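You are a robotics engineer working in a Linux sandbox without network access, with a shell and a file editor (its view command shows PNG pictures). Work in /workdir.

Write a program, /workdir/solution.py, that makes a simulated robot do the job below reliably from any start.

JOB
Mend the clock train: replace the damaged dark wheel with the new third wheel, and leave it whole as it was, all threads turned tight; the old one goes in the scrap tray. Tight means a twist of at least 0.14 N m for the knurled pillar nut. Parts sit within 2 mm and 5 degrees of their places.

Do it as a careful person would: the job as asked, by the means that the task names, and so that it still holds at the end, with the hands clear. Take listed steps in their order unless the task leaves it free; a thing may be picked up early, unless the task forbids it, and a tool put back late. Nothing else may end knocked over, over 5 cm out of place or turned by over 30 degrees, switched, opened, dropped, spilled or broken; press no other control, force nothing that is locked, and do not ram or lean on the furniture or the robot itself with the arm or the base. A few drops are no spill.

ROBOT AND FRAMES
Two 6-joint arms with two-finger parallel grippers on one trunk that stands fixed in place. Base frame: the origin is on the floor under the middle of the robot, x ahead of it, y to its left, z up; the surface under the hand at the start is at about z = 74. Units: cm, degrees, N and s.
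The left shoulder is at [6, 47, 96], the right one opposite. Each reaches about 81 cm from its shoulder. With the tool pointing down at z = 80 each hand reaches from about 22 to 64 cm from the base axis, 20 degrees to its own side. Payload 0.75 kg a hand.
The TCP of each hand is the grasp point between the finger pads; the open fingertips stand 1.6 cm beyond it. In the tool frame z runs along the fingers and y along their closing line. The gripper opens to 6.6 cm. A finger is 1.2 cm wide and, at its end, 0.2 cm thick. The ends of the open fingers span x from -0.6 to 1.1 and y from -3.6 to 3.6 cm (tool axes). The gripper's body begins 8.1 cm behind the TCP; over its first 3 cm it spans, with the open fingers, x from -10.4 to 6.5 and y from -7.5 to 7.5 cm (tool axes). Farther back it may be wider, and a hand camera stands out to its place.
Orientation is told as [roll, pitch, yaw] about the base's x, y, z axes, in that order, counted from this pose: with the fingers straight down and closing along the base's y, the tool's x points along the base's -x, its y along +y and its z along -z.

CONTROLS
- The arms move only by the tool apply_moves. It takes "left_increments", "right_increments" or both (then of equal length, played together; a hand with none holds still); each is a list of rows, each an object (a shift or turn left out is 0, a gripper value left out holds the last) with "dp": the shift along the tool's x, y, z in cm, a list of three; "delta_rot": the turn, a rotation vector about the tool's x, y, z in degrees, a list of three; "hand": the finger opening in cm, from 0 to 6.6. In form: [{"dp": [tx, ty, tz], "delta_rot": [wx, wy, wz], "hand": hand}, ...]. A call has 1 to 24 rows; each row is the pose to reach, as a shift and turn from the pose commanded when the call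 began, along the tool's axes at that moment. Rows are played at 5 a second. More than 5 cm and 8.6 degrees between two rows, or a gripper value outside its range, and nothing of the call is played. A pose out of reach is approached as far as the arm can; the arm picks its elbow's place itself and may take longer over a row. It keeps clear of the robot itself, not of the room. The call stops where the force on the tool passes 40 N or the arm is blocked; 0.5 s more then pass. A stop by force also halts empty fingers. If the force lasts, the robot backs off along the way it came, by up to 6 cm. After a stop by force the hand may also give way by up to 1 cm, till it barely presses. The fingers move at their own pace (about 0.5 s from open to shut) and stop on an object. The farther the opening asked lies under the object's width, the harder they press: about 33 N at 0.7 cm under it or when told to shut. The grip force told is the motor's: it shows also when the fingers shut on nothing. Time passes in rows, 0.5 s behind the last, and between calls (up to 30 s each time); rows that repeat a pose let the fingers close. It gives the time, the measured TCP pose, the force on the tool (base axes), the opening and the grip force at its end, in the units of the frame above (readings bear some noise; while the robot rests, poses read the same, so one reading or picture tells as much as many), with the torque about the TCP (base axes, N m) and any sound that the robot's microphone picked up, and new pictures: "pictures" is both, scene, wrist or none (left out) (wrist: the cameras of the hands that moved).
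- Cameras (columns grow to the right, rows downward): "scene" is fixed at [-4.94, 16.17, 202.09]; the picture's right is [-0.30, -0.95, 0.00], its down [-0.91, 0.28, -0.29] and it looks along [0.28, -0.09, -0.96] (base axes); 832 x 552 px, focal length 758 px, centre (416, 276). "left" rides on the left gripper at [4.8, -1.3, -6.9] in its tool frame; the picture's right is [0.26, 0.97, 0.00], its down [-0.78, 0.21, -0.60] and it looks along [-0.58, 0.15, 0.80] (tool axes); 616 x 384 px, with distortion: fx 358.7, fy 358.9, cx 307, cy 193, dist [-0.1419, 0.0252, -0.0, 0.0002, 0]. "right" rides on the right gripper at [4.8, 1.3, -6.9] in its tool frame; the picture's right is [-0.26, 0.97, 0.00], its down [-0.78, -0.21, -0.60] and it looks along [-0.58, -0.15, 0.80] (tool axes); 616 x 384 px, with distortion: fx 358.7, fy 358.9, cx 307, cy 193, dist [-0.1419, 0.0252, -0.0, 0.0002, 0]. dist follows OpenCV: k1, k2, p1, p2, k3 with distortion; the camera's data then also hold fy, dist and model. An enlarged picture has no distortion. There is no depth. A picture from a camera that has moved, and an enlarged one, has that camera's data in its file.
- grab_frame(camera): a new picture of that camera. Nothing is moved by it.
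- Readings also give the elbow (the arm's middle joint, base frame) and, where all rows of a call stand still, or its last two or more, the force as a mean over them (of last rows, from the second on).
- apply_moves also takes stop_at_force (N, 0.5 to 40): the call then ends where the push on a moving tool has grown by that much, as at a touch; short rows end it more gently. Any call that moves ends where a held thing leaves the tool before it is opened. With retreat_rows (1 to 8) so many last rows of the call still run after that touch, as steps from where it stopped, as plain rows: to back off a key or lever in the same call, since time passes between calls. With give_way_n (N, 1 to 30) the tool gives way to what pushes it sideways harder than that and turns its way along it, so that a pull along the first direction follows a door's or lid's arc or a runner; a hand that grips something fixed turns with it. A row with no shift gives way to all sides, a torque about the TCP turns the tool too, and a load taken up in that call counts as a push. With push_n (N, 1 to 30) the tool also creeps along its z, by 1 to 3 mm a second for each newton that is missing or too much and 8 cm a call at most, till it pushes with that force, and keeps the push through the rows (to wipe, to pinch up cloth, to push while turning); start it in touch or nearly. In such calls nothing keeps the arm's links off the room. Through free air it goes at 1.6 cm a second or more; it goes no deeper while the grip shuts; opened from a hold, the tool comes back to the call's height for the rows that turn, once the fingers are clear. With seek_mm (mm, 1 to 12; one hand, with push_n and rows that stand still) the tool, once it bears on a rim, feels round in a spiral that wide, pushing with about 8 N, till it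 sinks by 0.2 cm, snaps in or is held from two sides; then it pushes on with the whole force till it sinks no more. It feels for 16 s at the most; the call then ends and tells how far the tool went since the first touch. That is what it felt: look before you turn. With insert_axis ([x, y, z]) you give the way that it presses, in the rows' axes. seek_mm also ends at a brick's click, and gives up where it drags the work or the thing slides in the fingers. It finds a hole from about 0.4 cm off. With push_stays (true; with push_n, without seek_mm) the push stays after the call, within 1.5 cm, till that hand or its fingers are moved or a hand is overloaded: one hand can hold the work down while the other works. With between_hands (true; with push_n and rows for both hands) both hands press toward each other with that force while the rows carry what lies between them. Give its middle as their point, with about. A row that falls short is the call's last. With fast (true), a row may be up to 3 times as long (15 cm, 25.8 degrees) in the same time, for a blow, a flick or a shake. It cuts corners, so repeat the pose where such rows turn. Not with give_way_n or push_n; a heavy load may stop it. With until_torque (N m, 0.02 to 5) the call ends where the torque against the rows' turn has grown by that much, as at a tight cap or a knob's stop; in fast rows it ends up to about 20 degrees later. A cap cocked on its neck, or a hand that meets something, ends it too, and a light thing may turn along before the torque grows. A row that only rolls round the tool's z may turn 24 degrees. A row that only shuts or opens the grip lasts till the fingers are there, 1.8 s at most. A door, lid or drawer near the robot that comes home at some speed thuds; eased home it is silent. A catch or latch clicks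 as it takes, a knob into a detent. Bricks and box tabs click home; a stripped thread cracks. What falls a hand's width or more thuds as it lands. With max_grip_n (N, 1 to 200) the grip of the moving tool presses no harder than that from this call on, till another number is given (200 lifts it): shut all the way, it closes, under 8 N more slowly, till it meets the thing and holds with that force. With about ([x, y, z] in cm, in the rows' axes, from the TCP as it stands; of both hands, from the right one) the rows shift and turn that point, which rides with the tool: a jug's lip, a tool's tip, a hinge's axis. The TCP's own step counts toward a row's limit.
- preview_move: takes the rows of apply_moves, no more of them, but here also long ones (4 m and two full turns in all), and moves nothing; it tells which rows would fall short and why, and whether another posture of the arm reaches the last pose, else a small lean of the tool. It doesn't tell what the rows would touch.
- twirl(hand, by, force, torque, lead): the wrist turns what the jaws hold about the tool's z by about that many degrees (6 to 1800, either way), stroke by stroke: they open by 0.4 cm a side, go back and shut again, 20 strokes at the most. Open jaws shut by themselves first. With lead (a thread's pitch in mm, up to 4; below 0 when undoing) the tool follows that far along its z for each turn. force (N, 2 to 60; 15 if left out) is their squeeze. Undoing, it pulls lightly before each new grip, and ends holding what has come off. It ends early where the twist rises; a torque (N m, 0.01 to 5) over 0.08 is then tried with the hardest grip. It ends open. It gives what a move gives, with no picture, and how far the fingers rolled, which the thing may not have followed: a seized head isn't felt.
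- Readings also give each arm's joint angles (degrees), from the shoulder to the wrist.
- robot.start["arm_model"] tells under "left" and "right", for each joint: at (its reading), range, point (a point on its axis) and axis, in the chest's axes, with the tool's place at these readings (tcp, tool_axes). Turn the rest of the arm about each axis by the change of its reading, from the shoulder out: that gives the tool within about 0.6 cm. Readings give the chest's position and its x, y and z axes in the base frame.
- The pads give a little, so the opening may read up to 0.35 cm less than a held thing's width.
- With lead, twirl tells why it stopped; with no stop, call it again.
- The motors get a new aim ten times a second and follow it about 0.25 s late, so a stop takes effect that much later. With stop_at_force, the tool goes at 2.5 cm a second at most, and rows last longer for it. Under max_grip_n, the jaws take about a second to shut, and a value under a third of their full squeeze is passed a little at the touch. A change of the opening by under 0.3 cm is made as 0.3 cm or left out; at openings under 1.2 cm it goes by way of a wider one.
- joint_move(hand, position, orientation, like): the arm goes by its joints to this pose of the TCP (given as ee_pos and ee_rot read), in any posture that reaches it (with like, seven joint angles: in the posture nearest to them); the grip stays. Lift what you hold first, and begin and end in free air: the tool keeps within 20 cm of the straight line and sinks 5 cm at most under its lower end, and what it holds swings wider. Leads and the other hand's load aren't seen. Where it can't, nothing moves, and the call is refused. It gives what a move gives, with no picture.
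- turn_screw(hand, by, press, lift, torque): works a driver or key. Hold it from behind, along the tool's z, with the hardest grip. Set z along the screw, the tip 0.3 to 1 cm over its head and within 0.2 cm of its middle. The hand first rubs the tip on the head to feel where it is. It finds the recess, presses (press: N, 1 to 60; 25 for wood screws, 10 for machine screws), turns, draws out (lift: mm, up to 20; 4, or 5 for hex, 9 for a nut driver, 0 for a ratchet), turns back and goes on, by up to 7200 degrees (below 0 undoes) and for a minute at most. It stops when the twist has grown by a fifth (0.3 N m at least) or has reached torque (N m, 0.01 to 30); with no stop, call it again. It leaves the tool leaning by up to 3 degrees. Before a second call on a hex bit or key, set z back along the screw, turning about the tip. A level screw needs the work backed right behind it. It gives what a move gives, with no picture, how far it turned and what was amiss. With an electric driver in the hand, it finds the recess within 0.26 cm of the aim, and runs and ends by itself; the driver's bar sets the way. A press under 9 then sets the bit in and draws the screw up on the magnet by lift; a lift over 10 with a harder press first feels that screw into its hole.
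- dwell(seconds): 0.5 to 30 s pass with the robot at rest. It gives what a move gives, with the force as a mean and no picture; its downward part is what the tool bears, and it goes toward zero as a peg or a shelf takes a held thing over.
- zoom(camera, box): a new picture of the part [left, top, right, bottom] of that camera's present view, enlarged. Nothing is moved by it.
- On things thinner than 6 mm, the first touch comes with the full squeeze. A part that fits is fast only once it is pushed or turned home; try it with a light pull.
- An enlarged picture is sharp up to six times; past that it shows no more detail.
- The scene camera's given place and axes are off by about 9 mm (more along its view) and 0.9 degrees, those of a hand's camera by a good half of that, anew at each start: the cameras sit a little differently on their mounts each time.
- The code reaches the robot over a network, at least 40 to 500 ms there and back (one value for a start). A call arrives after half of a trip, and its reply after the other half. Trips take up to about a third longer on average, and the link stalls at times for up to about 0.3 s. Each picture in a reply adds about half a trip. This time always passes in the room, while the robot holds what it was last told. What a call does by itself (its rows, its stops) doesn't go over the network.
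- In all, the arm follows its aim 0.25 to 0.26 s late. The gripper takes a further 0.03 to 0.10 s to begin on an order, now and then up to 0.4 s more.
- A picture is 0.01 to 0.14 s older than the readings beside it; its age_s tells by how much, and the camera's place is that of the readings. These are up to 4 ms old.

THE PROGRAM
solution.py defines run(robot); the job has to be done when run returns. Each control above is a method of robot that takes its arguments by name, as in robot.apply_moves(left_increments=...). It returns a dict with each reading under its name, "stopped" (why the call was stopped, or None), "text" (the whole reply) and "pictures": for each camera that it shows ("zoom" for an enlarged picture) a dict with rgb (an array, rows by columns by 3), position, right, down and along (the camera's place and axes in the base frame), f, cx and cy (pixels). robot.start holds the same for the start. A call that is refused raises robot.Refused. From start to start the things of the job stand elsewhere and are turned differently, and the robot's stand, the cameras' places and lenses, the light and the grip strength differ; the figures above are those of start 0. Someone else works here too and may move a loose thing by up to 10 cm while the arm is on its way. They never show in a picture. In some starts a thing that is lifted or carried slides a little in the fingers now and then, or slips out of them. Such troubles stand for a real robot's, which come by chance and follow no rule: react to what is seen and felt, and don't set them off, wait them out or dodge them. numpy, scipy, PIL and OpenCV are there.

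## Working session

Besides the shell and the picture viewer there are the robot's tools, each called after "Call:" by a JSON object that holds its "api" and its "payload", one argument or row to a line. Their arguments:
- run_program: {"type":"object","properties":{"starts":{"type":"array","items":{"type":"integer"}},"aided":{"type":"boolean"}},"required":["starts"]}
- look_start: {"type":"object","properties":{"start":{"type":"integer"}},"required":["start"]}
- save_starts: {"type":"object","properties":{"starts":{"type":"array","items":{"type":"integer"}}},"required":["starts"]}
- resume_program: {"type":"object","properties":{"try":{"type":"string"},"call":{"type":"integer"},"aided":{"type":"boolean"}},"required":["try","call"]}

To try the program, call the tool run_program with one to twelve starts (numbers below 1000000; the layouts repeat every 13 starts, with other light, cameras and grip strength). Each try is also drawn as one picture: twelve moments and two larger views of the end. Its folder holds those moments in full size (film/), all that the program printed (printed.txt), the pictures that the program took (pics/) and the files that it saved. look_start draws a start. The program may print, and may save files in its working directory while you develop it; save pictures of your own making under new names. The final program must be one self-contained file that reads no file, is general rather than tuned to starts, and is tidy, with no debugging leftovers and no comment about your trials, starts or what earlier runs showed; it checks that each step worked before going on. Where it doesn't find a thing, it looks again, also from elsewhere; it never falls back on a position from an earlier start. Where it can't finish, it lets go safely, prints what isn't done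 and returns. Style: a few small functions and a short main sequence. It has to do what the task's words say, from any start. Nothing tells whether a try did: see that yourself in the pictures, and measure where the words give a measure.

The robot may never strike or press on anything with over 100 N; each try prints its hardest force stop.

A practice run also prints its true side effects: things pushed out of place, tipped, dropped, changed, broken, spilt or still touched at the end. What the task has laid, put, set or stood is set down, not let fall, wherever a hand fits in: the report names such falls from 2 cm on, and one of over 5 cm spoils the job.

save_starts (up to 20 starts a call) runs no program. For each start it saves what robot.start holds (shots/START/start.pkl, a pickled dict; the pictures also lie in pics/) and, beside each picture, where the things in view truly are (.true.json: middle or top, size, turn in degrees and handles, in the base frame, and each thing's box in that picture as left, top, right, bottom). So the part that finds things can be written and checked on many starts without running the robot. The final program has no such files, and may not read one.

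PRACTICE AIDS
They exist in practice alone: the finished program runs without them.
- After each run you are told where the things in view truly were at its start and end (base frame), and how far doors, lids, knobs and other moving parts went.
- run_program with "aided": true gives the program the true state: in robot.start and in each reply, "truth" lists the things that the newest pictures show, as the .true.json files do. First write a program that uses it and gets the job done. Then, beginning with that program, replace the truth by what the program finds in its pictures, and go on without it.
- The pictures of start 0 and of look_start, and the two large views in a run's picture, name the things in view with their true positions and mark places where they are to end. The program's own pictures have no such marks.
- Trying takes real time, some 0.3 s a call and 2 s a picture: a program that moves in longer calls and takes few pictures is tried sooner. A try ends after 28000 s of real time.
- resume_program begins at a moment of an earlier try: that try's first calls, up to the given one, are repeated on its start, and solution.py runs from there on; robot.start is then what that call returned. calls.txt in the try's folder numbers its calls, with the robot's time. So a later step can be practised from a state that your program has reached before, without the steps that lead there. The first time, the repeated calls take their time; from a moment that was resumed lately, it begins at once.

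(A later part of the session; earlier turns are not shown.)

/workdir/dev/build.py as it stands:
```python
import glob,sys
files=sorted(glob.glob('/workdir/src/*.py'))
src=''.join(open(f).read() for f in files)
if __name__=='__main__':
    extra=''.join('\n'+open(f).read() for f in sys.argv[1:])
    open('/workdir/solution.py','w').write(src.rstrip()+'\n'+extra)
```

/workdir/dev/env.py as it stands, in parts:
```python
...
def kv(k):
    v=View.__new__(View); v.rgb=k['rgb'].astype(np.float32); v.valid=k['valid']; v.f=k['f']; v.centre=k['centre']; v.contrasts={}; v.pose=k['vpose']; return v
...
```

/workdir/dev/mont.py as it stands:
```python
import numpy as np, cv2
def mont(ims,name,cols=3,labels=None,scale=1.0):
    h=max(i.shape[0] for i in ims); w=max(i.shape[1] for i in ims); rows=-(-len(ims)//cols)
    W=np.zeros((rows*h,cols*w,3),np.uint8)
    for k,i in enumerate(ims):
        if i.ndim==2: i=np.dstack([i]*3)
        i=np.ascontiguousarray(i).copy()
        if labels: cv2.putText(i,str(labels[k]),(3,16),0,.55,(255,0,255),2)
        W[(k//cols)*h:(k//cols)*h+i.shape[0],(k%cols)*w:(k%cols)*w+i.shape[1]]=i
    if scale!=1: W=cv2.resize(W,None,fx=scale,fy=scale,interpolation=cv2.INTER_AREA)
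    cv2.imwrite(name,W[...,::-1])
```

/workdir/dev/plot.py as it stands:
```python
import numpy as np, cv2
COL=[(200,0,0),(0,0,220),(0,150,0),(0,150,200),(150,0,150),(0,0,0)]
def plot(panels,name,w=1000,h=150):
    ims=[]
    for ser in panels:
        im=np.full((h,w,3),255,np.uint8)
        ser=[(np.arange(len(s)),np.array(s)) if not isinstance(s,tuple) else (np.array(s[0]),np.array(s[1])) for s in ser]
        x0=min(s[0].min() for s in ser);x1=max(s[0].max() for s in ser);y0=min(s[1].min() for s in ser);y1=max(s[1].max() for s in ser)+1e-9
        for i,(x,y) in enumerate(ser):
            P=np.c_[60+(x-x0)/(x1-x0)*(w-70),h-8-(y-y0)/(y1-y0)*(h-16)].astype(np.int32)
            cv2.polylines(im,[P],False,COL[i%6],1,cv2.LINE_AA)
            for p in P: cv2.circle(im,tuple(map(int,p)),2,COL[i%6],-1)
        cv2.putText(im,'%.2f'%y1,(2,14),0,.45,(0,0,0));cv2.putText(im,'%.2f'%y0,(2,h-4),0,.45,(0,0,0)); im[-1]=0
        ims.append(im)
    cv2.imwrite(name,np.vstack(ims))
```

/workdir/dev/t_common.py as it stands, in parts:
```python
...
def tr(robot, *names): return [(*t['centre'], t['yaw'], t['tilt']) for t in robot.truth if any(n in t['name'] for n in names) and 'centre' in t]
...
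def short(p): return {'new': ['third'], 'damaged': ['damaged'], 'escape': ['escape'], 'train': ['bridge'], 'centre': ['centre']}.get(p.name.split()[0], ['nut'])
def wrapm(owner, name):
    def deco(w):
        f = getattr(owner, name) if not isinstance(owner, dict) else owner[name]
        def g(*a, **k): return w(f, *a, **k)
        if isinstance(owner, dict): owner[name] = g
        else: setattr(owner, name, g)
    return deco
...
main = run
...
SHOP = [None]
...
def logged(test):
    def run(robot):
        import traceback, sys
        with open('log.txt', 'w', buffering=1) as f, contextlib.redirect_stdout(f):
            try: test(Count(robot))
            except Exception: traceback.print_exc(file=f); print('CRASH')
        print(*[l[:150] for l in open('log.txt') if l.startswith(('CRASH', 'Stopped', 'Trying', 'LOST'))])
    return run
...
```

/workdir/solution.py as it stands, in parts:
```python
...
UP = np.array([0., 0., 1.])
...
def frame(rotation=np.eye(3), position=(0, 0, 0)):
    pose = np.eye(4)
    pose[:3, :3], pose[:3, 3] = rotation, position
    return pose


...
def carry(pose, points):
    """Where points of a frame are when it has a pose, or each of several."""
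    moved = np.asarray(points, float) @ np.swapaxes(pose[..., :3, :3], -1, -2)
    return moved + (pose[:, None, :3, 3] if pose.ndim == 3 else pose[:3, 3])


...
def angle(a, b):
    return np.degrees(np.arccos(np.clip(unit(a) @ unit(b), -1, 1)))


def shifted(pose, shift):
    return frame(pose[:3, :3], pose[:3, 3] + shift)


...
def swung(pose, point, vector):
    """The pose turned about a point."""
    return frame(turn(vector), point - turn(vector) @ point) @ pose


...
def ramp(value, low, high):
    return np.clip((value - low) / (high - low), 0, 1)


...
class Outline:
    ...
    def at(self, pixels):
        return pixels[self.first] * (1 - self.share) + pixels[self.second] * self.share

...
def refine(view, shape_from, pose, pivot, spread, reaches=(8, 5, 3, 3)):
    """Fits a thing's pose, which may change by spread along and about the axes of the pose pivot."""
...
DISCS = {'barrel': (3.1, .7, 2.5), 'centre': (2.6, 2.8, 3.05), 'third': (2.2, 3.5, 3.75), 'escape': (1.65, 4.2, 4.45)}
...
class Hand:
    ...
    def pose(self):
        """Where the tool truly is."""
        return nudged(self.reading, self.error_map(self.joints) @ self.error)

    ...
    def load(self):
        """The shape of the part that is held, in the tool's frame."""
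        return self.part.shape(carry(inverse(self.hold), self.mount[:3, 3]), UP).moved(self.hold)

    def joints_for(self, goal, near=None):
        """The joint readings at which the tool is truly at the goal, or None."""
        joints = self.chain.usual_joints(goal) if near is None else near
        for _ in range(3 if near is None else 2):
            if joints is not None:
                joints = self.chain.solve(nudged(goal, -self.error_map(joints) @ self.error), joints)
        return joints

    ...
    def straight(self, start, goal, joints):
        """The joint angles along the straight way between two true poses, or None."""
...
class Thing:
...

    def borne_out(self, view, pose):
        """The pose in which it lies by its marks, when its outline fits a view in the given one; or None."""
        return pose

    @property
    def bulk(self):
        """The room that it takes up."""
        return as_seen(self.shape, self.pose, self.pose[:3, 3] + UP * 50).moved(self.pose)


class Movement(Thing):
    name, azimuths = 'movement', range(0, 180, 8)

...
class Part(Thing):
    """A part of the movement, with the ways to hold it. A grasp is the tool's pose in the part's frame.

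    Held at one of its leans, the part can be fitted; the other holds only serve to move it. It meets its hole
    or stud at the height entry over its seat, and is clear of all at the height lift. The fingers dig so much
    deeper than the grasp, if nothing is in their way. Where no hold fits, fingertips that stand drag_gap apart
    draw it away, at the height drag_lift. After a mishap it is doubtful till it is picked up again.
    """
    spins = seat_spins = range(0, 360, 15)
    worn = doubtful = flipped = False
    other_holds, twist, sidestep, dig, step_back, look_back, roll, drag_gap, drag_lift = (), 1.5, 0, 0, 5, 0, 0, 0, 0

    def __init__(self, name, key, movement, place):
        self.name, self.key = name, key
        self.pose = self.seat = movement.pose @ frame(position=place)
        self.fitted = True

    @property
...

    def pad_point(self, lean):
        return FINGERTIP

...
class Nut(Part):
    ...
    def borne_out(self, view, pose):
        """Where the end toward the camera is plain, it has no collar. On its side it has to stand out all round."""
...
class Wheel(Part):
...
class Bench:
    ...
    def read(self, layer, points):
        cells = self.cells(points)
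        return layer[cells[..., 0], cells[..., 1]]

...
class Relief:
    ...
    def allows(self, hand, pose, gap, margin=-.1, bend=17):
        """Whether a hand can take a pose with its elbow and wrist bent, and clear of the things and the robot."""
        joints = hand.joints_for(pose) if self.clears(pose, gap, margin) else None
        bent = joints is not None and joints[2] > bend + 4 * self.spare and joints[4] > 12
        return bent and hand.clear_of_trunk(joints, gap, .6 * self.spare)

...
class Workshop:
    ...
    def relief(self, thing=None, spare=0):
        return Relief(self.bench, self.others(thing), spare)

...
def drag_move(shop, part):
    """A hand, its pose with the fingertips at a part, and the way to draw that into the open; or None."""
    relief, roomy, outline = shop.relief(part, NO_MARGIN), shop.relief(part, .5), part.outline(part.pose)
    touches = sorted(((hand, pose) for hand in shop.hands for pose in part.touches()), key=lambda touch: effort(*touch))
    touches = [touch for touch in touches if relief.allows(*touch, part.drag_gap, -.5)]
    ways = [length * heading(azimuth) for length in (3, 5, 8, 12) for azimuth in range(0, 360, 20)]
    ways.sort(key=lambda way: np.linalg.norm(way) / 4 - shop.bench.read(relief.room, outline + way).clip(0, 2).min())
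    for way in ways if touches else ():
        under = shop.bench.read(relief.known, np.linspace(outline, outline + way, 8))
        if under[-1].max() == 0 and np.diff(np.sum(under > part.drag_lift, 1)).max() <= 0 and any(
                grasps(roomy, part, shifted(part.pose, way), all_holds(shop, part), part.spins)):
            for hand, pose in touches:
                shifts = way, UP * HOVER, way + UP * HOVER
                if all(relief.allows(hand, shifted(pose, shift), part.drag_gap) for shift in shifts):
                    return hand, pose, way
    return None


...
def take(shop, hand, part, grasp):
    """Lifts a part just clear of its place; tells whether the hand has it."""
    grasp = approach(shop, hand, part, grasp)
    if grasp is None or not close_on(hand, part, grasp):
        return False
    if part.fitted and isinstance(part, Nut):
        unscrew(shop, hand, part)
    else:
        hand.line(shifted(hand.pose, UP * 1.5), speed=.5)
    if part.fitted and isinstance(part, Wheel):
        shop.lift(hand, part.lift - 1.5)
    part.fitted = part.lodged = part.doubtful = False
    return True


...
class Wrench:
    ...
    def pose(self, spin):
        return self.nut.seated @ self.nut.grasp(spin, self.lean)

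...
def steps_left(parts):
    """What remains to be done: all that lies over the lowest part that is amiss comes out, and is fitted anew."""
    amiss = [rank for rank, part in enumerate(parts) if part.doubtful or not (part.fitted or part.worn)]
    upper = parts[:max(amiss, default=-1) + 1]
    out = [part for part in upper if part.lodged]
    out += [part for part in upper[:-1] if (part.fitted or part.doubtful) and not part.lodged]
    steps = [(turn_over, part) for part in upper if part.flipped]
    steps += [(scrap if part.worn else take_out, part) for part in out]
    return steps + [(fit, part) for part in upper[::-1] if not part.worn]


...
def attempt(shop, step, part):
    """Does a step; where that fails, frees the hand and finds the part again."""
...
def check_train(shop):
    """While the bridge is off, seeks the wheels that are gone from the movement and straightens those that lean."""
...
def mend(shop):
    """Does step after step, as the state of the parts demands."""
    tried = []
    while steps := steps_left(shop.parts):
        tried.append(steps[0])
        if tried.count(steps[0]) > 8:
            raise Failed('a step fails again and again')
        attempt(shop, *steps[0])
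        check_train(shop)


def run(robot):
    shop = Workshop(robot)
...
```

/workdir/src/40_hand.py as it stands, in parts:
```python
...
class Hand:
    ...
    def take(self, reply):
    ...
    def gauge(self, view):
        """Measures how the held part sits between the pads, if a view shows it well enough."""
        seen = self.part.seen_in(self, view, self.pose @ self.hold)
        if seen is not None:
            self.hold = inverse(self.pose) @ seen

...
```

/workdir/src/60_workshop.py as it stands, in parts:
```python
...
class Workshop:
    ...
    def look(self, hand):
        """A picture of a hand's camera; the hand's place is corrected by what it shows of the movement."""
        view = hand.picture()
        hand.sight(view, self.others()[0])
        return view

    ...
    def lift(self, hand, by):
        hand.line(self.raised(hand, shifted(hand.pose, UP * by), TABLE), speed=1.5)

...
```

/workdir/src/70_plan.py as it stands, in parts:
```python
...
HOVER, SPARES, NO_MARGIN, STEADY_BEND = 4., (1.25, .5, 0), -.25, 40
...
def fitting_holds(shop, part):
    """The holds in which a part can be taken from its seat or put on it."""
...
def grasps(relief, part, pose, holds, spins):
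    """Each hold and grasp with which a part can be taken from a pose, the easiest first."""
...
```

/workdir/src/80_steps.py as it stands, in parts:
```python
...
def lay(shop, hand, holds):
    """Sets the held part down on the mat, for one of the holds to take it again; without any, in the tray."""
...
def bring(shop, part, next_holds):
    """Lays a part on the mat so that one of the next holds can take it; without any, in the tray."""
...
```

```bash
cd /workdir && cp -r src keep/src_069 && python3 - <<'EOF'
import glob
def sub(old,new):
    hits=[f for f in glob.glob('src/*.py') if old in open(f).read()]
    assert len(hits)==1 and open(hits[0]).read().count(old)==1,(old,hits)
    s=open(hits[0]).read(); open(hits[0],'w').write(s.replace(old,new))
sub('''    def pad_point(self, lean):
        """The more the arbor crosses''','''    def borne_out(self, view, pose):
        """Its disc fits either way round. Which end is up shows in the arbor, and in how steeply that stands."""
        hub = carry(pose, UP * np.mean(DISCS[self.key][1:]))
        ways = sorted((pose, swung(pose, hub, pose[:3, 0] * 180)), key=lambda way: -way[2, 2])
        fits = [refine(view, self.shape, way, frame(position=hub), [.3] * 3 + [6] * 3, (5, 3, 3)) for way in ways]
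        tilt, usual, upended = (np.degrees(np.arccos(abs(each[2, 2]))) for each in (pose, *self.rests[:2]))
        bias = .16 * ramp(tilt, usual, upended) - .08 - .3 * ramp(tilt, 45, 38)
        best = int(np.log((fits[1].count + 1) / (fits[0].count + 1)) + bias > 0)
        return pose if ways[best] is pose else fits[best].pose

    def pad_point(self, lean):
        """The more the arbor crosses''')
sub('''        """Whether a hand can take a pose with its elbow and wrist bent, and clear of the things and the robot."""''',
    '''        """Whether a hand can take a pose with play in its elbow and wrist, and clear of the things and the robot."""''')
sub('''        bent = joints is not None and joints[2] > bend + 4 * self.spare and joints[4] > 12
        return bent and hand''','''        loose = joints is not None and joints[2] > bend + 4 * self.spare and joints[4] > 12 and abs(joints[5]) < 165
        return loose and hand''')
sub('''                if all(relief.allows(hand, shifted(pose, shift), part.drag_gap) for shift in shifts):
''','''                free = all(relief.allows(hand, shifted(pose, shift), part.drag_gap) for shift in shifts)
                if free and hand.straight(pose, shifted(pose, way), hand.joints_for(pose)):
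''')
sub('''draw it away, at the height drag_lift. After a mishap it is doubtful till it is picked up again.
''','''draw it away, at the height drag_lift. After a mishap it is doubtful till it is picked up again. One that
    is suspect has to come out and be looked at.
''')
sub('worn = doubtful = flipped = False','worn = doubtful = suspect = flipped = False')
sub('part.fitted = part.lodged = part.doubtful = False\n','part.fitted = part.lodged = part.doubtful = part.suspect = False\n')
sub('''    out += [part for part in upper[:-1] if (part.fitted or part.doubtful) and not part.lodged]
''','''    out += [part for part in upper[:-1] if (part.fitted or part.doubtful) and not part.lodged]
    out += [part for part in upper[-1:] if part.fitted and part.suspect]
''')
sub('''    """Does step after step, as the state of the parts demands."""
    tried = []
''','''    """Does step after step, as the state of the parts demands. If the bridge will not go on, the wheels are redone."""
    tried, (_, _, bridge, _, _, new_wheel, _) = [], shop.parts
''')
sub('''        attempt(shop, *steps[0])
        check_train(shop)
''','''        attempt(shop, *steps[0])
        if steps[0] == (fit, bridge) and not bridge.fitted and tried.count(steps[0]) % 3 == 2:
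            new_wheel.doubtful = new_wheel.suspect = True
        check_train(shop)
''')
EOF
cat > dev/wflip4.py <<'EOF'
exec(open('/workdir/dev/env.py').read())
import multiprocessing as mp
D=pickle.load(open('/tmp/wflip.pkl','rb'))
class M: pose=np.eye(4)
def view(o): return kv(dict(rgb=o['rgb'],valid=o['valid'],f=o['vf'],centre=o['centre'],vpose=o['vpose']))
def one(i):
    o=D[i]; p=Wheel('w',o['key'],M).borne_out(view(o),o['pose']); return o['tilt'],angle(p[:3,2],UP)
with mp.Pool(2) as p: A=np.array(p.map(one,range(len(D)),4),float)
print('top',(A[:,0]>90).sum(),'right',((A[:,0]>90)&(A[:,1]>90)).sum(),'usual',(A[:,0]<90).sum(),'right',((A[:,0]<90)&(A[:,1]<90)).sum())
for i in np.flatnonzero((A[:,0]>90)!=(A[:,1]>90)): print(D[i]['f'],A[i])
EOF
OMP_NUM_THREADS=1 python3 dev/wflip4.py; ls -t dev/*.py | head -8; ls -t *.py hooks* dbg* 2>/dev/null; diff <(cat keep/final_069.py) runs/062_start176/solution.py | tail -150 | grep '^>' | cut -c1-190 | tail -95
```

```text
top 16 right 16 usual 245 right 245
dev/wflip4.py
dev/wflip3.py
dev/wflip2.py
dev/wflip226.py
dev/wflip.py
dev/sheet_range.py
dev/t_common.py
dev/t23.py
solution.py
> def _(f, w, h, part, pose, *gaps):
>     f(w, h, part, pose, *gaps)
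>     if isinstance(part, Wheel) and pose is part.seat:
>         v = h.picture(); print('  left k%d' % keep('left', v, side=h.side, pose=h.pose, mount=h.mount, gap=h.gap, name=part.name, seat=part.seat, truth=h.robot.truth), [(t['name'][:3], t['
> def logged(test):
>     def run(robot):
>         import traceback, sys
>         with open('log.txt', 'w', buffering=1) as f, contextlib.redirect_stdout(f):
>             try: test(Count(robot))
>             except Exception: traceback.print_exc(file=f); print('CRASH')
>         print(*[l[:150] for l in open('log.txt') if l.startswith(('CRASH', 'Stopped', 'Trying', 'LOST'))])
>     return run
> @wrapm(globals(), 'list_parts')
> def _(f, w):
>     SHOP[0] = w
>     b = [t for t in w.robot.start.get('truth', []) if t['name'] == 'train bridge']
>     if b: w.robot.W = w.movement.pose @ inverse(spun(b[0]['yaw'], (*b[0]['centre'][:2], 74)))
>     return f(w)
> @wrapm(globals(), 'resting_pose')
> def _(f, w, h, part, grasp, holds, spare):
>     t = time.process_time(); p = f(w, h, part, grasp, holds, spare)
>     print('  rest', h.side[0], 'spare', spare, None if p is None else part.middle(p), '' if p is None else 'tool tilt %.0f slack %.1f' % (angle((p @ grasp)[:3, 2], -UP), h.chain.slack(p @ 
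> PLAYS = []
> @wrapm(Hand, 'play')
> def _(f, h, aims, *a, **k):
>     import sys
>     names = []; fr = sys._getframe()
>     while fr:
>         if fr.f_code.co_name not in ('g', '_', 'play', 'follow'): names.append(fr.f_code.co_name)
>         fr = fr.f_back
>     rec = dict(side=h.side, t=h.robot.last['time'], aim0=h.aim, q0=h.joints, aims=np.array(aims), lag=h.lag.copy(), p0=h.pose, F0=h.force, part=h.part and h.part.name, gap=a[0] if a else k
>     try: return f(h, aims, *a, **k)
>     finally:
>         rec.update(aim1=h.aim, q1=h.joints, p1=h.pose, F1=h.force, T1=h.torque, stopped=h.reply.get('stopped'), t1=h.robot.last['time'])
>         with open('plays.pkl', 'ab') as out: pickle.dump(rec, out)
> 
> run = logged(main)
> 
> # forced slips
> import glob, random
> SL = dict(due=None, part=None, left={}, n=0, rng=random.Random(1))
> apply0 = Count.__getattr__
> def getattr2(s, k):
>     g = apply0(s, k)
>     if k != 'apply_moves': return g
>     def moves(**kw):
>         side = 'left' if 'left_increments' in kw else 'right'; rows = kw[side + '_increments']; w = SL.get('w')
>         h = w and [h for h in w.hands if h.side == side][0]
>         if not h or h.part is None: SL['part'] = None; return g(**kw)
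>         if SL['part'] is not h.part:
>             SL['part'] = h.part; SL['due'] = None
>             if SL['left'].get(h.part.name, 0) > 0: SL['due'] = s.last['time'] + min(.4 + SL['rng'].expovariate(1 / 3), 9)
>         if SL['due'] is None or 'push_n' in kw or 'hand' in rows[0]: return g(**kw)
>         i = max(0, int((SL['due'] - s.last['time']) / .2))
>         if i >= len(rows): return g(**kw)
>         SL['due'] = None; SL['left'][h.part.name] -= 1; SL['n'] += 1
>         rows = [dict(r, **({'hand': h.part.width + 1.} if j >= i else {})) for j, r in enumerate((rows + rows[-1:])[:min(24, i + 2)])]
>         g(**{**kw, side + '_increments': rows}); r = dict(g(**{side + '_increments': [{'hand': 0.}] * 2})); r['stopped'] = 'forced slip'
>         h.take(r); SL['at'] = carry(inverse(w.movement.pose), h.part.middle(h.pose @ h.hold)); SL['fresh'] = True
>         return r
>     return moves
> Count.__getattr__ = getattr2
> @wrapm(globals(), 'find_again')
> def _(f, w, part):
>     w.overview(); T = tr(w.robot, *short(part)); Mi = inverse(w.movement.pose) @ w.robot.W
>     print('DROP', part.name, 'from', SL.get('at') if SL.pop('fresh', 0) else 'natural', 'truth', [(np.round(carry(Mi, t[:3]), 1).tolist(), t[4]) for t in T], 'base', [np.round(t[:2]).tolis
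>     print('   wheels', [(t['name'][:3], t['tilt']) for t in w.robot.truth if ('wheel' in t['name'] or 'barrel' in t['name']) and t.get('tilt')])
>     checkpoint(w.robot, 'drop%d' % SL['n'], w); f(w, part); print('   found', part.fitted, carry(inverse(w.movement.pose), part.middle(part.pose)), 'tilt %.0f' % angle(part.pose[:3, 2], UP
> def number(robot):
>     for p in glob.glob('/workdir/shots/1??/start.pkl'):
>         st = pickle.load(open(p, 'rb'))
>         if np.allclose(st['left_ee_pos'], robot.start['left_ee_pos'], atol=.05) and np.allclose(st['right_ee_pos'], robot.start['right_ee_pos'], atol=.05): return int(p.split('/')[-2])
>     return int(robot.start['left_ee_pos'][0] * 100)
> 
> EV = dict(kind=None, done=False)
> @wrapm(globals(), 'find_holes')
> def _(f, w, h, seat):
>     if EV['done'] or h.part.name != EV['kind']: return f(w, h, seat)
>     EV['done'] = True; print('FORCED miss', h.part.name)
>     peck(w, h, shifted(seat, w.movement.pose[:3, 1] * EV['side'] * .5 + w.movement.pose[:3, 0] * .15)); return True
> @wrapm(globals(), 'attempt')
> def _(f, w, step, part):
>     SL['w'] = w; f(w, step, part)
>     if EV['done']: return
>     if EV['kind'] == 'centre' and step is fit: EV['done'] = w.parts[6].doubtful = True; print('FORCED centre')
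>     if EV['kind'] == 'flip' and step is take_out and part is w.parts[2]:
>         EV['done'] = part.astray = True; print('FORCED flip'); f(w, turn_over, part)
> def test(robot):
>     n = number(robot); SL['rng'].seed(n); EV['side'] = 1 if n % 12 < 6 else -1
>     EV['kind'] = KINDS[n % 6]; print('FOCUS', n, EV['kind'])
>     if EV['kind'] == 'wheel slips': SL['left'] = {'damaged wheel': 1, 'new wheel': 1}
>     if EV['kind'] == 'other slips': SL['left'] = {'train bridge': 1, 'second pillar nut': 1}
>     main(robot)
> KINDS = ['new wheel', 'escape wheel', 'centre', 'flip', 'wheel slips', 'other slips']
> run = logged(test)
```

```bash
cd /workdir && cut -c1-200 dev/t_common.py | head -75; cat dev/sum.py | head -40 | cut -c1-220
```

```text
import pickle, time
np.set_printoptions(precision=2, suppress=True, linewidth=200)
class Count:
    def __init__(s, robot, n=0): s.__dict__.update(r=robot, n=n, start=robot.start, Refused=robot.Refused, last=robot.start, truth={})
    def __getattr__(s, k):
        f = getattr(s.r, k)
        def g(**kw):
            s.n += 1; r = f(**kw)
            if 'time' in r: s.last = r
            if 'pictures' in r and r['pictures']: s.truth = r.get('truth', [])
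            x = [l for l in r['text'].split('\n') if not l.startswith(('left', 'right', 'chest', 'time'))]
            if 'first touch: ' in r['text']: s.went = eval(r['text'].split('first touch: ')[1].split(']')[0] + ']')
            if x and k not in ('grab_frame', 'zoom'): print('   >>', ' | '.join(x).replace('; the commanded pose is now the measured one', '')[:200])
            return r
        return g
class Pk(pickle.Pickler):
    def persistent_id(s, o):
        if isinstance(o, Count): return 'robot'
        if isinstance(o, (Fit, View)): return 'none'
        if isinstance(o, type) and o.__name__ in globals() and globals()[o.__name__] is o and o.__module__ == Hand.__module__: return 'cls:' + o.__name__
def checkpoint(robot, name, obj):
    with open(name + '.ck', 'wb') as f: Pk(f).dump((robot.n, obj))
    print('CHECKPOINT', name, 'call', robot.n, 't', robot.last['time'])
def restore(robot, path):
    class U(pickle.Unpickler):
        def persistent_load(s, i): return robot if i == 'robot' else None if i == 'none' else globals()[i[4:]]
    robot.n, obj = U(open('/workdir/runs/' + path + '.ck', 'rb')).load()
    for o in [obj] + obj.hands: o.__dict__.setdefault('gains', np.ones(3))
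    return obj
KEEP = [0]
def keep(tag, view, **k):
    KEEP[0] += 1
    pickle.dump(dict(tag=tag, rgb=view.rgb.clip(0, 255).astype(np.uint8), valid=view.valid, f=view.f, centre=view.centre, vpose=view.pose, **k), open('k%03d_%s.pkl' % (KEEP[0], tag), 'wb'))
    return KEEP[0]
def tr(robot, *names): return [(*t['centre'], t['yaw'], t['tilt']) for t in robot.truth if any(n in t['name'] for n in names) and 'centre' in t]
def trp(h, part):
    T = tr(h.robot, *short(part)); c = part.middle(h.pose @ h.hold); W = h.robot.W if 'W' in h.robot.__dict__ else None
    if not T or W is None: return ''
    t = min(T, key=lambda t: np.linalg.norm(carry(W, t[:3]) - c)); return 'err(tool) %s tilt %s' % (h.pose[:3, :3].T @ (carry(W, t[:3]) - c), t[4])
def short(p): return {'new': ['third'], 'damaged': ['damaged'], 'escape': ['escape'], 'train': ['bridge'], 'centre': ['centre']}.get(p.name.split()[0], ['nut'])
def wrapm(owner, name):
    def deco(w):
        f = getattr(owner, name) if not isinstance(owner, dict) else owner[name]
        def g(*a, **k): return w(f, *a, **k)
        if isinstance(owner, dict): owner[name] = g
        else: setattr(owner, name, g)
    return deco
FITS = []
Hand.squeeze = property(lambda h: h.reply[h.side + '_grasp_force'])
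Hand.torque = property(lambda h: np.array(h.reply[h.side + '_ft_torque']))
@wrapm(Fit, '__init__')
def _(f, s, *a, **k): f(s, *a, **k); FITS.append(s); del FITS[:-8]
@wrapm(Hand, 'sight')
def _(f, h, view, shape):
    FITS.clear(); before = h.pose; ok = f(h, view, shape); fit = max(FITS, key=lambda e: e.merit)
    n = keep('look', view, side=h.side, pose=h.pose, mount=h.mount, gap=h.gap, hold=h.hold, part=h.part and h.part.name, solids=shape.solids, truth=h.robot.truth)
    print('  sight k%d' % n, h.side[0], 't', h.robot.last['time'], ok, difference(h.pose, before), 'sup %.2f n %d' % (fit.support, fit.count), 'sd', np.sqrt(np.diag(fit.doubt))[:3]); return ok
@wrapm(Hand, 'find_mount')
def _(f, h, views):
    FITS.clear(); before = h.mount; ok = f(h, views); print('  mount', h.side, ok, difference(h.mount, before), 'sup %.2f' % max(e.support for e in FITS)); return ok
@wrapm(Hand, 'gauge')
def _(f, h, view, *a):
    FITS.clear(); before = h.hold; f(h, view, *a); ok = h.hold is not before; fit = max(FITS, key=lambda e: e.merit) if FITS else None; P = h.pose @ h.hold
    print('  gauge', ok, difference(h.hold, before), 'at', h.hold[:3, 3], 'sup %.2f n %d' % (fit.support, fit.count) if fit else '', 'tilt %.1f' % angle(P[:3, 2], UP), trp(h, h.part)); return ok
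LOCATED = [None]
@wrapm(globals(), 'locate')
def _(f, *a): LOCATED[0] = f(*a); return LOCATED[0]
@wrapm(Workshop, 'spot')
def _(f, w, view, thing, place, *a):
    FITS.clear(); t = time.process_time(); pose = f(w, view, thing, place, *a); fit = LOCATED[0]
    n = keep('spot', view, name=thing.name, place=place, fitpose=fit.pose, others=[s.solids for s in w.others(thing)], truth=w.robot.truth)
    print('  spot k%d' % n, thing.name, pose is not None, thing.middle(fit.pose), 'az %.0f tilt %.0f' % (bearing(fit.pose[:3, 2 if 'wheel' in thing.name else 0]), angle(fit.pose[:3, 2], UP)), 'sup %.2
def state(h, tag, G=None, P=FINGERTIP):
    print(tag, 't', h.robot.last['time'], carry(h.pose, P) - (0 if G is None else carry(G, P)), 'gap', h.gap, h.squeeze, 'F', h.force, 'T', h.torque)
@wrapm(globals(), 'peck')
"""Short summary of a batch: python3 dev/sum.py RUN"""
import sys,glob,re
for d in sorted(glob.glob(f'/workdir/runs/{int(sys.argv[1]):03d}_start*')):
    out=[]; L=open(d+'/log.txt').read().split('\n')
    for l in L:
        if l.startswith('== '): w=l.split(); out.append(f'\n  [{w[1][:4]} {w[2]} {float(w[-2]):.0f} {w[-1]}]' if w[2]=='first' and 'take' in w[1] or w[2]=='new' else f'[{w[1][:4]} {w[2]} {float(w[-2]):.0f}]')
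        elif 'PECK' in l: out.append('p'+re.search(r'rise (\S+)',l)[1])
        elif l.startswith('   touch'): out.append('seek'+re.sub(r'\s+',' ',l.split('end ')[1].split(' stopped')[0]))
        elif 'gauge False' in l: out.append('g!')
        elif 'sight' in l and 'False' in l: out.append('s!')
        elif 'spot' in l and 'False' in l: out.append('o!')
        elif 'tighten' in l: out.append('T' if 'True' in l else 'T!')
        elif l.startswith('   pull'): out.append('off' if 'True' in l else 'held')
        elif l.startswith(' STRAIGHTEN'): out.append('STR:'+l.split()[1][:3]+l.split()[3])
        elif l.startswith(' DRAG'): out.append('DRAG:'+l.split()[1][:3])
        elif l.startswith(' LODGED'): out.append('LODGED'+('-' if 'None' in l else '+'))
        elif l.startswith(('FORCED','FOCUS')): out.append('#'+l+'#')
        elif 'heard' in l: out.append('<'+l.split('heard: ')[1].split('|')[0].strip()+'>')
        elif l.startswith(('Trying','Stopped','CRASH')): out.append('**'+l[:110]+'**')
    print(d.split('/')[-1],*out)
```

```bash
cd /workdir && grep -n -E "^def main|main ?=|^run ?=|^def logged" -A3 dev/t_common.py | cut -c1-200 | head -30; cat dev/t23.py | cut -c1-160 | head -12; cat > dev/t24.py <<'EOF'

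# forced: a wheel is laid on its top pivot, and in some tries misread till it is fitted
EV = dict(kind=None, done=False, blind=False)
def upend(w, wheel):
    holds = [(0, h, l, ht) for h in w.hands for l, ht in ((88, 5.5), (-88, 5.5), (75, None), (-75, None), (60, None), (-60, None))]
    for _ in range(4):
        hold, grasp = next(grasps(w.relief(wheel, .5), wheel, wheel.pose, holds, wheel.spins), (None, None))
        if hold is None: bring(w, wheel, holds); continue
        hand = hold[1]
        if take(w, hand, wheel, grasp):
            w.lift(hand, HOVER); hand.gauge(w.look(hand))
            hand.hold = swung(hand.hold, carry(hand.hold, UP * np.mean(DISCS[wheel.key][1:])), hand.hold[:3, 0] * 180)
            EV['blind'] = True
            lay(w, hand, fitting_holds(w, wheel))
            EV['blind'] = EV['kind'] == 'upside'
            print('FORCED upend', tr(w.robot, *short(wheel)))
            return
    print('FORCED upend failed')
@wrapm(Wheel, 'borne_out')
def _(f, wheel, view, pose):
    out = f(wheel, view, pose)
    print('   END', wheel.name, 'fit %.0f read %.0f' % (angle(pose[:3, 2], UP), angle(out[:3, 2], UP)), 'truth', [t[4] for t in tr(SHOP[0].robot, *short(wheel))])
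    if EV['blind'] and wheel is EV['wheel'] and out[2, 2] < 0:
        return swung(out, carry(out, UP * np.mean(DISCS[wheel.key][1:])), out[:3, 0] * 180)
    return out
@wrapm(globals(), 'attempt')
def _(f, w, step, part):
    if not EV['done'] and step is fit and part.name == EV['name']:
        EV['done'], EV['wheel'] = True, part
        f(w, upend, part)
    f(w, step, part)
    if EV['blind'] and EV['wheel'].fitted: EV['blind'] = False; print('FORCED sight back')
def test(robot):
    n = int(abs(robot.start['left_ee_pos'][0] * 100))
    for p in glob.glob('/workdir/shots/1??/start.pkl'):
        st = pickle.load(open(p, 'rb'))
        if np.allclose(st['left_ee_pos'], robot.start['left_ee_pos'], atol=.05) and np.allclose(st['right_ee_pos'], robot.start['right_ee_pos'], atol=.05): n = int(p.split('/')[-2])
    EV['kind'], EV['name'] = [('upside', 'new wheel'), ('turned', 'new wheel'), ('turned', 'escape wheel')][n % 3]; print('FOCUS', n, EV['kind'], EV['name'])
    main(robot)
import glob
run = logged(test)
EOF
python3 dev/build.py dev/t_common.py dev/t24.py && python3 -c "import solution"; df -h /workdir | tail -1
```

```text
107:main = run
108-def go_on(robot, path):
109-    w = SHOP[0] = restore(robot, path); w.parts[4].worn = True
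110-    check_train(w); mend(w); w.park()
--
150:def logged(test):
151-    def run(robot):
152-        import traceback, sys
153-        with open('log.txt', 'w', buffering=1) as f, contextlib.redirect_stdout(f):
# angle (from the untouched state, tighter = more) at which each torque stop comes; and where the usual tightening ends
def session(w, nut, calibrate):
    hand, grasp, _ = first_move(w, nut, fitting_holds(w, nut), fitting_holds(w, nut))
    close_on(hand, nut, approach(w, hand, nut, grasp)); s = Wrench(w, hand, nut); hand.feel(FINGERTIP, nut.middle(nut.seated))
    near = lambda: (hand.picture(), min(tr(hand.robot, 'nut') or [(0, 0, 0, 0)], key=lambda t: np.linalg.norm(t[:2] - nut.seat[:2, 3])))[1][3]
    a0 = near(); a = lambda: int(wrap(a0 - near())); mid = np.mean(s.ends)
    def loosen():
        for _ in range(3):
            s.go_back(mid - 25); s.stroke(mid + 25)
            if a() < -25: break
        nut.undone = -a() / 360
    if calibrate:
/dev/vda        252G   29G   53G  36% /
```

Call:
{"api": "run_program", "payload": {
  "starts": [176,177,178,179,180,181,182,183,184],
  "aided": true
}}

```text
start 176: the program ran to its end; ended at 1133 s after 504 calls; force stops 0; side effects: none; picture: runs/070_start176/film.png
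truly, at the start (base frame, cm): spring barrel middle [50.7, -10.8, 78.9], turned -135.0 degrees; centre wheel middle [48.1, -13.5, 78.9], turned -135.0 degrees; third wheel middle [42.4, -2.4, 75.7], turned -130.0 degrees; escape wheel middle [43.8, -17.8, 78.9], turned -135.0 degrees; train bridge middle [47.7, -13.8, 81.8], turned -135.0 degrees; knurled pillar nut middle [53.9, -7.6, 82.7], turned -135.0 degrees; knurled pillar nut middle [41.6, -19.9, 82.7], turned -135.0 degrees; damaged dark wheel middle [45.8, -15.8, 78.9], turned -135.0 degrees; scrap top [36.9, -27.3, 74.4], turned 47.0 degrees; scrap tray middle [36.9, -27.3, 75.2], turned 47.0 degrees; wheel block middle [59.4, 1.4, 75.0], turned -135.0 degrees
truly, at the end (base frame, cm): spring barrel middle [50.7, -10.8, 78.9], turned -135.0 degrees; centre wheel middle [48.1, -13.5, 78.9], turned -135.0 degrees; third wheel middle [45.8, -15.8, 78.9], turned 16.0 degrees; escape wheel middle [43.8, -17.7, 78.9], turned 148.0 degrees; train bridge middle [47.7, -13.8, 81.8], turned -135.0 degrees; knurled pillar nut middle [53.9, -7.6, 82.7], turned -179.0 degrees; knurled pillar nut middle [41.6, -19.9, 82.7], turned -89.0 degrees; damaged dark wheel middle [37.3, -27.1, 76.1], turned 128.0 degrees; scrap top [36.9, -27.3, 74.4], turned 47.0 degrees; scrap tray middle [36.9, -27.3, 75.2], turned 47.0 degrees

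start 177: the program ran to its end; ended at 386 s after 188 calls; force stops 0; side effects: ct bridge is still touched; picture: runs/070_start177/film.png
truly, at the start (base frame, cm): spring barrel middle [50.7, -10.8, 78.9], turned -135.0 degrees; centre wheel middle [48.1, -13.5, 78.9], turned -135.0 degrees; third wheel middle [32.9, -16.9, 75.7], turned -64.0 degrees; escape wheel middle [43.8, -17.8, 78.9], turned -135.0 degrees; train bridge middle [47.7, -13.8, 81.8], turned -135.0 degrees; knurled pillar nut middle [53.9, -7.6, 82.7], turned -135.0 degrees; knurled pillar nut middle [41.6, -19.9, 82.7], turned -135.0 degrees; damaged dark wheel middle [45.8, -15.8, 78.9], turned -135.0 degrees; scrap top [31.1, -26.2, 74.4], turned -135.0 degrees; scrap tray middle [31.1, -26.2, 75.2], turned -135.0 degrees; leaflet middle [59.1, -30.3, 87.3], turned -133.0 degrees; wheel block middle [59.4, 1.4, 75.0], turned -135.0 degrees
truly, at the end (base frame, cm): spring barrel middle [50.7, -10.8, 78.9], turned -134.0 degrees; centre wheel middle [48.0, -13.4, 78.9], turned -135.0 degrees; third wheel middle [32.9, -16.9, 75.7], turned -64.0 degrees; escape wheel middle [43.8, -17.8, 78.9], turned -135.0 degrees; train bridge middle [45.9, -0.2, 85.0], turned -154.0 degrees; knurled pillar nut middle [44.3, 3.4, 74.7], turned -129.0 degrees; knurled pillar nut middle [26.6, -13.7, 74.7], turned -99.0 degrees; damaged dark wheel middle [45.7, -15.8, 78.9], turned -129.0 degrees; scrap top [31.1, -26.2, 74.4], turned -135.0 degrees; wheel block middle [59.4, 1.4, 75.0], turned -135.0 degrees; scrap tray middle [31.1, -26.2, 75.2], turned -135.0 degrees; leaflet middle [59.1, -30.3, 87.3], turned -133.0 degrees; long clock hand middle [70.6, 27.0, 76.0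], turned -135.0 degrees
Trying again: the train bridge slipped out of the fingers.
 CRASH

start 178: the program ran to its end; ended at 1078 s after 562 calls; force stops 0; side effects: none; picture: runs/070_start178/film.png
truly, at the start (base frame, cm): spring barrel middle [50.7, -10.8, 78.9], turned -135.0 degrees; centre wheel middle [48.1, -13.5, 78.9], turned -135.0 degrees; third wheel middle [38.3, -9.0, 75.7], turned -97.0 degrees; escape wheel middle [43.8, -17.8, 78.9], turned -135.0 degrees; train bridge middle [47.7, -13.8, 81.8], turned -135.0 degrees; knurled pillar nut middle [53.9, -7.6, 82.7], turned -135.0 degrees; knurled pillar nut middle [41.6, -19.9, 82.7], turned -135.0 degrees; damaged dark wheel middle [45.8, -15.8, 78.9], turned -135.0 degrees; scrap top [36.3, -27.9, 74.4], turned 133.0 degrees; scrap tray middle [36.3, -27.9, 75.2], turned 133.0 degrees; wheel block middle [59.4, 1.4, 75.0], turned -135.0 degrees
truly, at the end (base frame, cm): spring barrel middle [50.7, -10.8, 78.9], turned -135.0 degrees; centre wheel middle [48.1, -13.5, 78.9], turned -135.0 degrees; third wheel middle [45.8, -15.8, 78.9], turned -87.0 degrees; escape wheel middle [43.8, -17.7, 78.9], turned 154.0 degrees; train bridge middle [47.7, -13.8, 81.8], turned -135.0 degrees; knurled pillar nut middle [53.9, -7.6, 82.7], turned -148.0 degrees; knurled pillar nut middle [41.6, -19.9, 82.7], turned -101.0 degrees; damaged dark wheel middle [36.4, -28.0, 76.1], turned -45.0 degrees; scrap top [36.3, -27.9, 74.4], turned 133.0 degrees; scrap tray middle [36.3, -27.9, 75.2], turned 133.0 degrees

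start 179: the program ran to its end; ended at 1194 s after 619 calls; force stops 0; side effects: none; picture: runs/070_start179/film.png
truly, at the start (base frame, cm): spring barrel middle [54.2, -7.3, 78.9], turned -135.0 degrees; centre wheel middle [51.6, -9.9, 78.9], turned -135.0 degrees; third wheel middle [51.5, 0.7, 75.8], turned 143.0 degrees; escape wheel middle [47.3, -14.2, 78.9], turned -135.0 degrees; train bridge middle [51.3, -10.3, 81.8], turned -135.0 degrees; knurled pillar nut middle [57.4, -4.1, 82.7], turned -135.0 degrees; knurled pillar nut middle [45.1, -16.4, 82.7], turned -135.0 degrees; damaged dark wheel middle [49.3, -12.2, 78.9], turned -135.0 degrees; scrap top [34.6, -22.6, 74.4], turned -135.0 degrees; scrap tray middle [34.6, -22.6, 75.2], turned -135.0 degrees; wheel block middle [62.9, 4.9, 75.0], turned -135.0 degrees; leaflet middle [70.8, -20.6, 87.3], turned -127.0 degrees
truly, at the end (base frame, cm): spring barrel middle [54.2, -7.3, 78.9], turned -135.0 degrees; centre wheel middle [51.6, -9.9, 78.9], turned -135.0 degrees; third wheel middle [49.3, -12.2, 78.9], turned 102.0 degrees; escape wheel middle [47.3, -14.2, 78.9], turned -176.0 degrees; train bridge middle [51.3, -10.2, 81.8], turned -135.0 degrees; knurled pillar nut middle [57.4, -4.1, 82.7], turned -99.0 degrees; knurled pillar nut middle [45.1, -16.4, 82.7], turned -101.0 degrees; damaged dark wheel middle [34.5, -22.7, 76.1], turned -90.0 degrees; scrap top [34.6, -22.6, 74.4], turned -135.0 degrees; scrap tray middle [34.6, -22.6, 75.2], turned -135.0 degrees

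start 180: the program ran to its end; ended at 2822 s after 1429 calls; force stops 0; side effects: none; picture: runs/070_start180/film.png
truly, at the start (base frame, cm): spring barrel middle [38.5, 8.2, 78.9], turned -90.0 degrees; centre wheel middle [38.5, 4.5, 78.9], turned -90.0 degrees; third wheel middle [43.9, 7.3, 76.9], turned 176.0 degrees; escape wheel middle [38.5, -1.6, 78.9], turned -90.0 degrees; train bridge middle [38.5, 4.0, 81.8], turned -90.0 degrees; knurled pillar nut middle [38.5, 12.7, 82.7], turned -90.0 degrees; knurled pillar nut middle [38.5, -4.7, 82.7], turned -90.0 degrees; damaged dark wheel middle [38.5, 1.2, 78.9], turned -90.0 degrees; scrap top [35.5, -16.5, 74.4], turned -90.0 degrees; scrap tray middle [35.5, -16.5, 75.2], turned -90.0 degrees; wheel block middle [36.0, 23.0, 75.0], turned -90.0 degrees; leaflet middle [62.0, 15.7, 87.3], turned -85.0 degrees
truly, at the end (base frame, cm): spring barrel middle [38.5, 8.2, 78.9], turned -96.0 degrees; centre wheel middle [38.6, 4.4, 78.9], turned -90.0 degrees; third wheel middle [38.9, 0.3, 78.9], turned 42.0 degrees; escape wheel middle [26.0, 14.0, 75.2], turned -2.0 degrees; train bridge middle [30.4, 2.2, 74.2], turned -90.0 degrees; knurled pillar nut middle [27.5, 6.8, 74.7], turned -45.0 degrees; knurled pillar nut middle [27.4, -5.1, 74.7], turned -31.0 degrees; damaged dark wheel middle [35.4, -16.4, 76.1], turned -130.0 degrees; scrap top [35.5, -16.5, 74.4], turned -90.0 degrees; wheel block middle [36.0, 23.0, 75.0], turned -90.0 degrees; leaflet middle [62.0, 15.7, 87.3], turned -85.0 degrees
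truly, parts that move: light switch rocker turns from -7 (shut) to 7 (open) degrees: 7 at the start, 7 to 7 on the way, 7 at the end
Trying again: the first pillar nut slipped out of the fingers.
 Trying again: the fingers missed the new wheel.
 Trying again: the fingers missed the new wheel.
 Trying again: the new wheel lies out of reach.
 Trying again: the new wheel lies out of reach.
 Trying again: the new wheel lies out of reach.
 Trying again: the fingers missed the new wheel.
 Trying again: the new wheel lies out of reach.
 Trying again: the new wheel lies out of reach.
 Stopped: a step fails again and again. Not done: take out the new wheel, fit the new wheel, fit the escape wheel, fit the train bridge, fit the second

start 181: the program ran to its end; ended at 983 s after 476 calls; force stops 0; side effects: none; picture: runs/070_start181/film.png
truly, at the start (base frame, cm): spring barrel middle [38.5, 8.2, 78.9], turned -90.0 degrees; centre wheel middle [38.5, 4.5, 78.9], turned -90.0 degrees; third wheel middle [48.9, 17.0, 75.7], turned 48.0 degrees; escape wheel middle [38.5, -1.6, 78.9], turned -90.0 degrees; train bridge middle [38.5, 4.0, 81.8], turned -90.0 degrees; knurled pillar nut middle [38.5, 12.7, 82.7], turned -90.0 degrees; knurled pillar nut middle [38.5, -4.7, 82.7], turned -90.0 degrees; damaged dark wheel middle [38.5, 1.2, 78.9], turned -90.0 degrees; scrap top [35.5, -16.5, 74.4], turned -90.0 degrees; scrap tray middle [35.5, -16.5, 75.2], turned -90.0 degrees; wheel block middle [36.0, 23.0, 75.0], turned -90.0 degrees; leaflet middle [65.9, 5.2, 87.3], turned -97.0 degrees; sweep hand middle [25.5, 43.5, 76.1], turned -90.0 degrees
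truly, at the end (base frame, cm): spring barrel middle [38.5, 8.2, 78.9], turned -90.0 degrees; centre wheel middle [38.5, 4.5, 78.9], turned -90.0 degrees; third wheel middle [38.5, 1.2, 78.9], turned -33.0 degrees; escape wheel middle [38.5, -1.6, 78.9], turned -167.0 degrees; train bridge middle [38.5, 4.0, 81.8], turned -90.0 degrees; knurled pillar nut middle [38.5, 12.7, 82.7], turned -43.0 degrees; knurled pillar nut middle [38.5, -4.7, 82.7], turned -31.0 degrees; damaged dark wheel middle [35.5, -16.3, 76.1], turned -116.0 degrees; scrap top [35.5, -16.5, 74.4], turned -90.0 degrees; glazed clock bezel middle [42.0, 54.5, 74.7], turned -90.0 degrees; long clock hand middle [25.9, 49.0, 76.0], turned -90.0 degrees; hour stud middle [27.9, 59.8, 76.1], turned -90.0 degrees; sweep hand middle [25.5, 43.5, 76.1], turned -90.0 degrees; short clock hand middle [25.0, 54.5, 76.0], turned -90.0 degrees; hands board middle [25.7, 53.0, 75.0], turned -90.0 degrees; hour stud middle [23.5, 59.8, 76.1], turned -90.0 degrees

start 182: the program ran to its end; ended at 869 s after 459 calls; force stops 0; side effects: none; picture: runs/070_start182/film.png
truly, at the start (base frame, cm): spring barrel middle [38.5, 8.2, 78.9], turned -90.0 degrees; centre wheel middle [38.5, 4.5, 78.9], turned -90.0 degrees; third wheel middle [30.8, 16.9, 75.7], turned 88.0 degrees; escape wheel middle [38.5, -1.6, 78.9], turned -90.0 degrees; train bridge middle [38.5, 4.0, 81.8], turned -90.0 degrees; knurled pillar nut middle [38.5, 12.7, 82.7], turned -90.0 degrees; knurled pillar nut middle [38.5, -4.7, 82.7], turned -90.0 degrees; damaged dark wheel middle [38.5, 1.2, 78.9], turned -90.0 degrees; scrap top [35.5, -16.5, 74.4], turned -90.0 degrees; scrap tray middle [35.5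, -16.5, 75.2], turned -90.0 degrees; wheel block middle [36.0, 23.0, 75.0], turned -90.0 degrees; leaflet middle [60.8, 6.8, 87.3], turned -101.0 degrees; sweep hand middle [25.5, 43.5, 76.1], turned -90.0 degrees
truly, at the end (base frame, cm): spring barrel middle [38.5, 8.2, 78.9], turned -90.0 degrees; centre wheel middle [38.5, 4.5, 78.9], turned -90.0 degrees; third wheel middle [38.5, 1.2, 78.9], turned -34.0 degrees; escape wheel middle [38.5, -1.6, 78.9], turned 161.0 degrees; train bridge middle [38.5, 4.0, 81.8], turned -90.0 degrees; knurled pillar nut middle [38.5, 12.7, 82.7], turned 63.0 degrees; knurled pillar nut middle [38.5, -4.7, 82.7], turned -73.0 degrees; damaged dark wheel middle [35.7, -16.3, 76.1], turned 169.0 degrees; scrap top [35.5, -16.5, 74.4], turned -90.0 degrees; glazed clock bezel middle [42.0, 54.5, 74.7], turned -90.0 degrees; long clock hand middle [25.9, 49.0, 76.0], turned -90.0 degrees; hour stud middle [27.9, 59.8, 76.1], turned -90.0 degrees; sweep hand middle [25.5, 43.5, 76.1], turned -90.0 degrees; short clock hand middle [25.0, 54.5, 76.0], turned -90.0 degrees; hands board middle [25.7, 53.0, 75.0], turned -90.0 degrees; hour stud middle [23.5, 59.8, 76.1], turned -90.0 degrees

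start 183: the program ran to its end; ended at 938 s after 492 calls; force stops 0; side effects: none; picture: runs/070_start183/film.png
truly, at the start (base frame, cm): spring barrel middle [38.5, 8.2, 78.9], turned -90.0 degrees; centre wheel middle [38.5, 4.5, 78.9], turned -90.0 degrees; third wheel middle [46.3, -2.5, 75.8], turned 167.0 degrees; escape wheel middle [38.5, -1.6, 78.9], turned -90.0 degrees; train bridge middle [38.5, 4.0, 81.8], turned -90.0 degrees; knurled pillar nut middle [38.5, 12.7, 82.7], turned -90.0 degrees; knurled pillar nut middle [38.5, -4.7, 82.7], turned -90.0 degrees; damaged dark wheel middle [38.5, 1.2, 78.9], turned -90.0 degrees; scrap top [35.5, -16.5, 74.4], turned -90.0 degrees; scrap tray middle [35.5, -16.5, 75.2], turned -90.0 degrees; wheel block middle [36.0, 23.0, 75.0], turned -90.0 degrees; leaflet middle [68.1, 7.6, 87.3], turned -86.0 degrees; sweep hand middle [25.5, 43.5, 76.1], turned -90.0 degrees
truly, at the end (base frame, cm): spring barrel middle [38.5, 8.2, 78.9], turned -90.0 degrees; centre wheel middle [38.5, 4.5, 78.9], turned -90.0 degrees; third wheel middle [38.5, 1.2, 78.9], turned 118.0 degrees; escape wheel middle [38.5, -1.6, 78.9], turned -92.0 degrees; train bridge middle [38.5, 4.0, 81.8], turned -90.0 degrees; knurled pillar nut middle [38.5, 12.7, 82.7], turned -47.0 degrees; knurled pillar nut middle [38.5, -4.7, 82.7], turned -46.0 degrees; damaged dark wheel middle [35.4, -16.6, 76.1], turned -117.0 degrees; scrap top [35.5, -16.5, 74.4], turned -90.0 degrees; glazed clock bezel middle [42.0, 54.5, 74.7], turned -90.0 degrees; long clock hand middle [25.9, 49.0, 76.0], turned -90.0 degrees; sweep hand middle [25.5, 43.5, 76.1], turned -90.0 degrees; short clock hand middle [25.0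, 54.5, 76.0], turned -90.0 degrees; hands board middle [25.7, 53.0, 75.0], turned -90.0 degrees; wheel block middle [36.0, 23.0, 75.0], turned -90.0 degrees; leaflet middle [66.4, 73.5, 87.3], turned -90.0 degrees

start 184: the program ran to its end; ended at 1012 s after 522 calls; force stops 0; side effects: none; picture: runs/070_start184/film.png
truly, at the start (base frame, cm): spring barrel middle [54.2, -7.3, 78.9], turned -135.0 degrees; centre wheel middle [51.6, -9.9, 78.9], turned -135.0 degrees; third wheel middle [50.6, 18.2, 75.7], turned 56.0 degrees; escape wheel middle [47.3, -14.2, 78.9], turned -135.0 degrees; train bridge middle [51.3, -10.3, 81.8], turned -135.0 degrees; knurled pillar nut middle [57.4, -4.1, 82.7], turned -135.0 degrees; knurled pillar nut middle [45.1, -16.4, 82.7], turned -135.0 degrees; damaged dark wheel middle [49.3, -12.2, 78.9], turned -135.0 degrees; scrap top [34.6, -22.6, 74.4], turned -135.0 degrees; scrap tray middle [34.6, -22.6, 75.2], turned -135.0 degrees; leaflet middle [72.5, -24.0, 87.3], turned -151.0 degrees; wheel block middle [55.6, 10.5, 75.0], turned -129.0 degrees
truly, at the end (base frame, cm): spring barrel middle [54.2, -7.3, 78.9], turned -135.0 degrees; centre wheel middle [51.6, -9.9, 78.9], turned -135.0 degrees; third wheel middle [49.3, -12.2, 78.9], turned -25.0 degrees; escape wheel middle [47.3, -14.2, 78.9], turned 176.0 degrees; train bridge middle [51.3, -10.2, 81.8], turned -135.0 degrees; knurled pillar nut middle [57.4, -4.1, 82.7], turned -146.0 degrees; knurled pillar nut middle [45.1, -16.4, 82.7], turned -105.0 degrees; damaged dark wheel middle [34.7, -22.5, 76.1], turned -90.0 degrees; scrap top [34.6, -22.6, 74.4], turned -135.0 degrees; scrap tray middle [34.6, -22.6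, 75.2], turned -135.0 degrees
```

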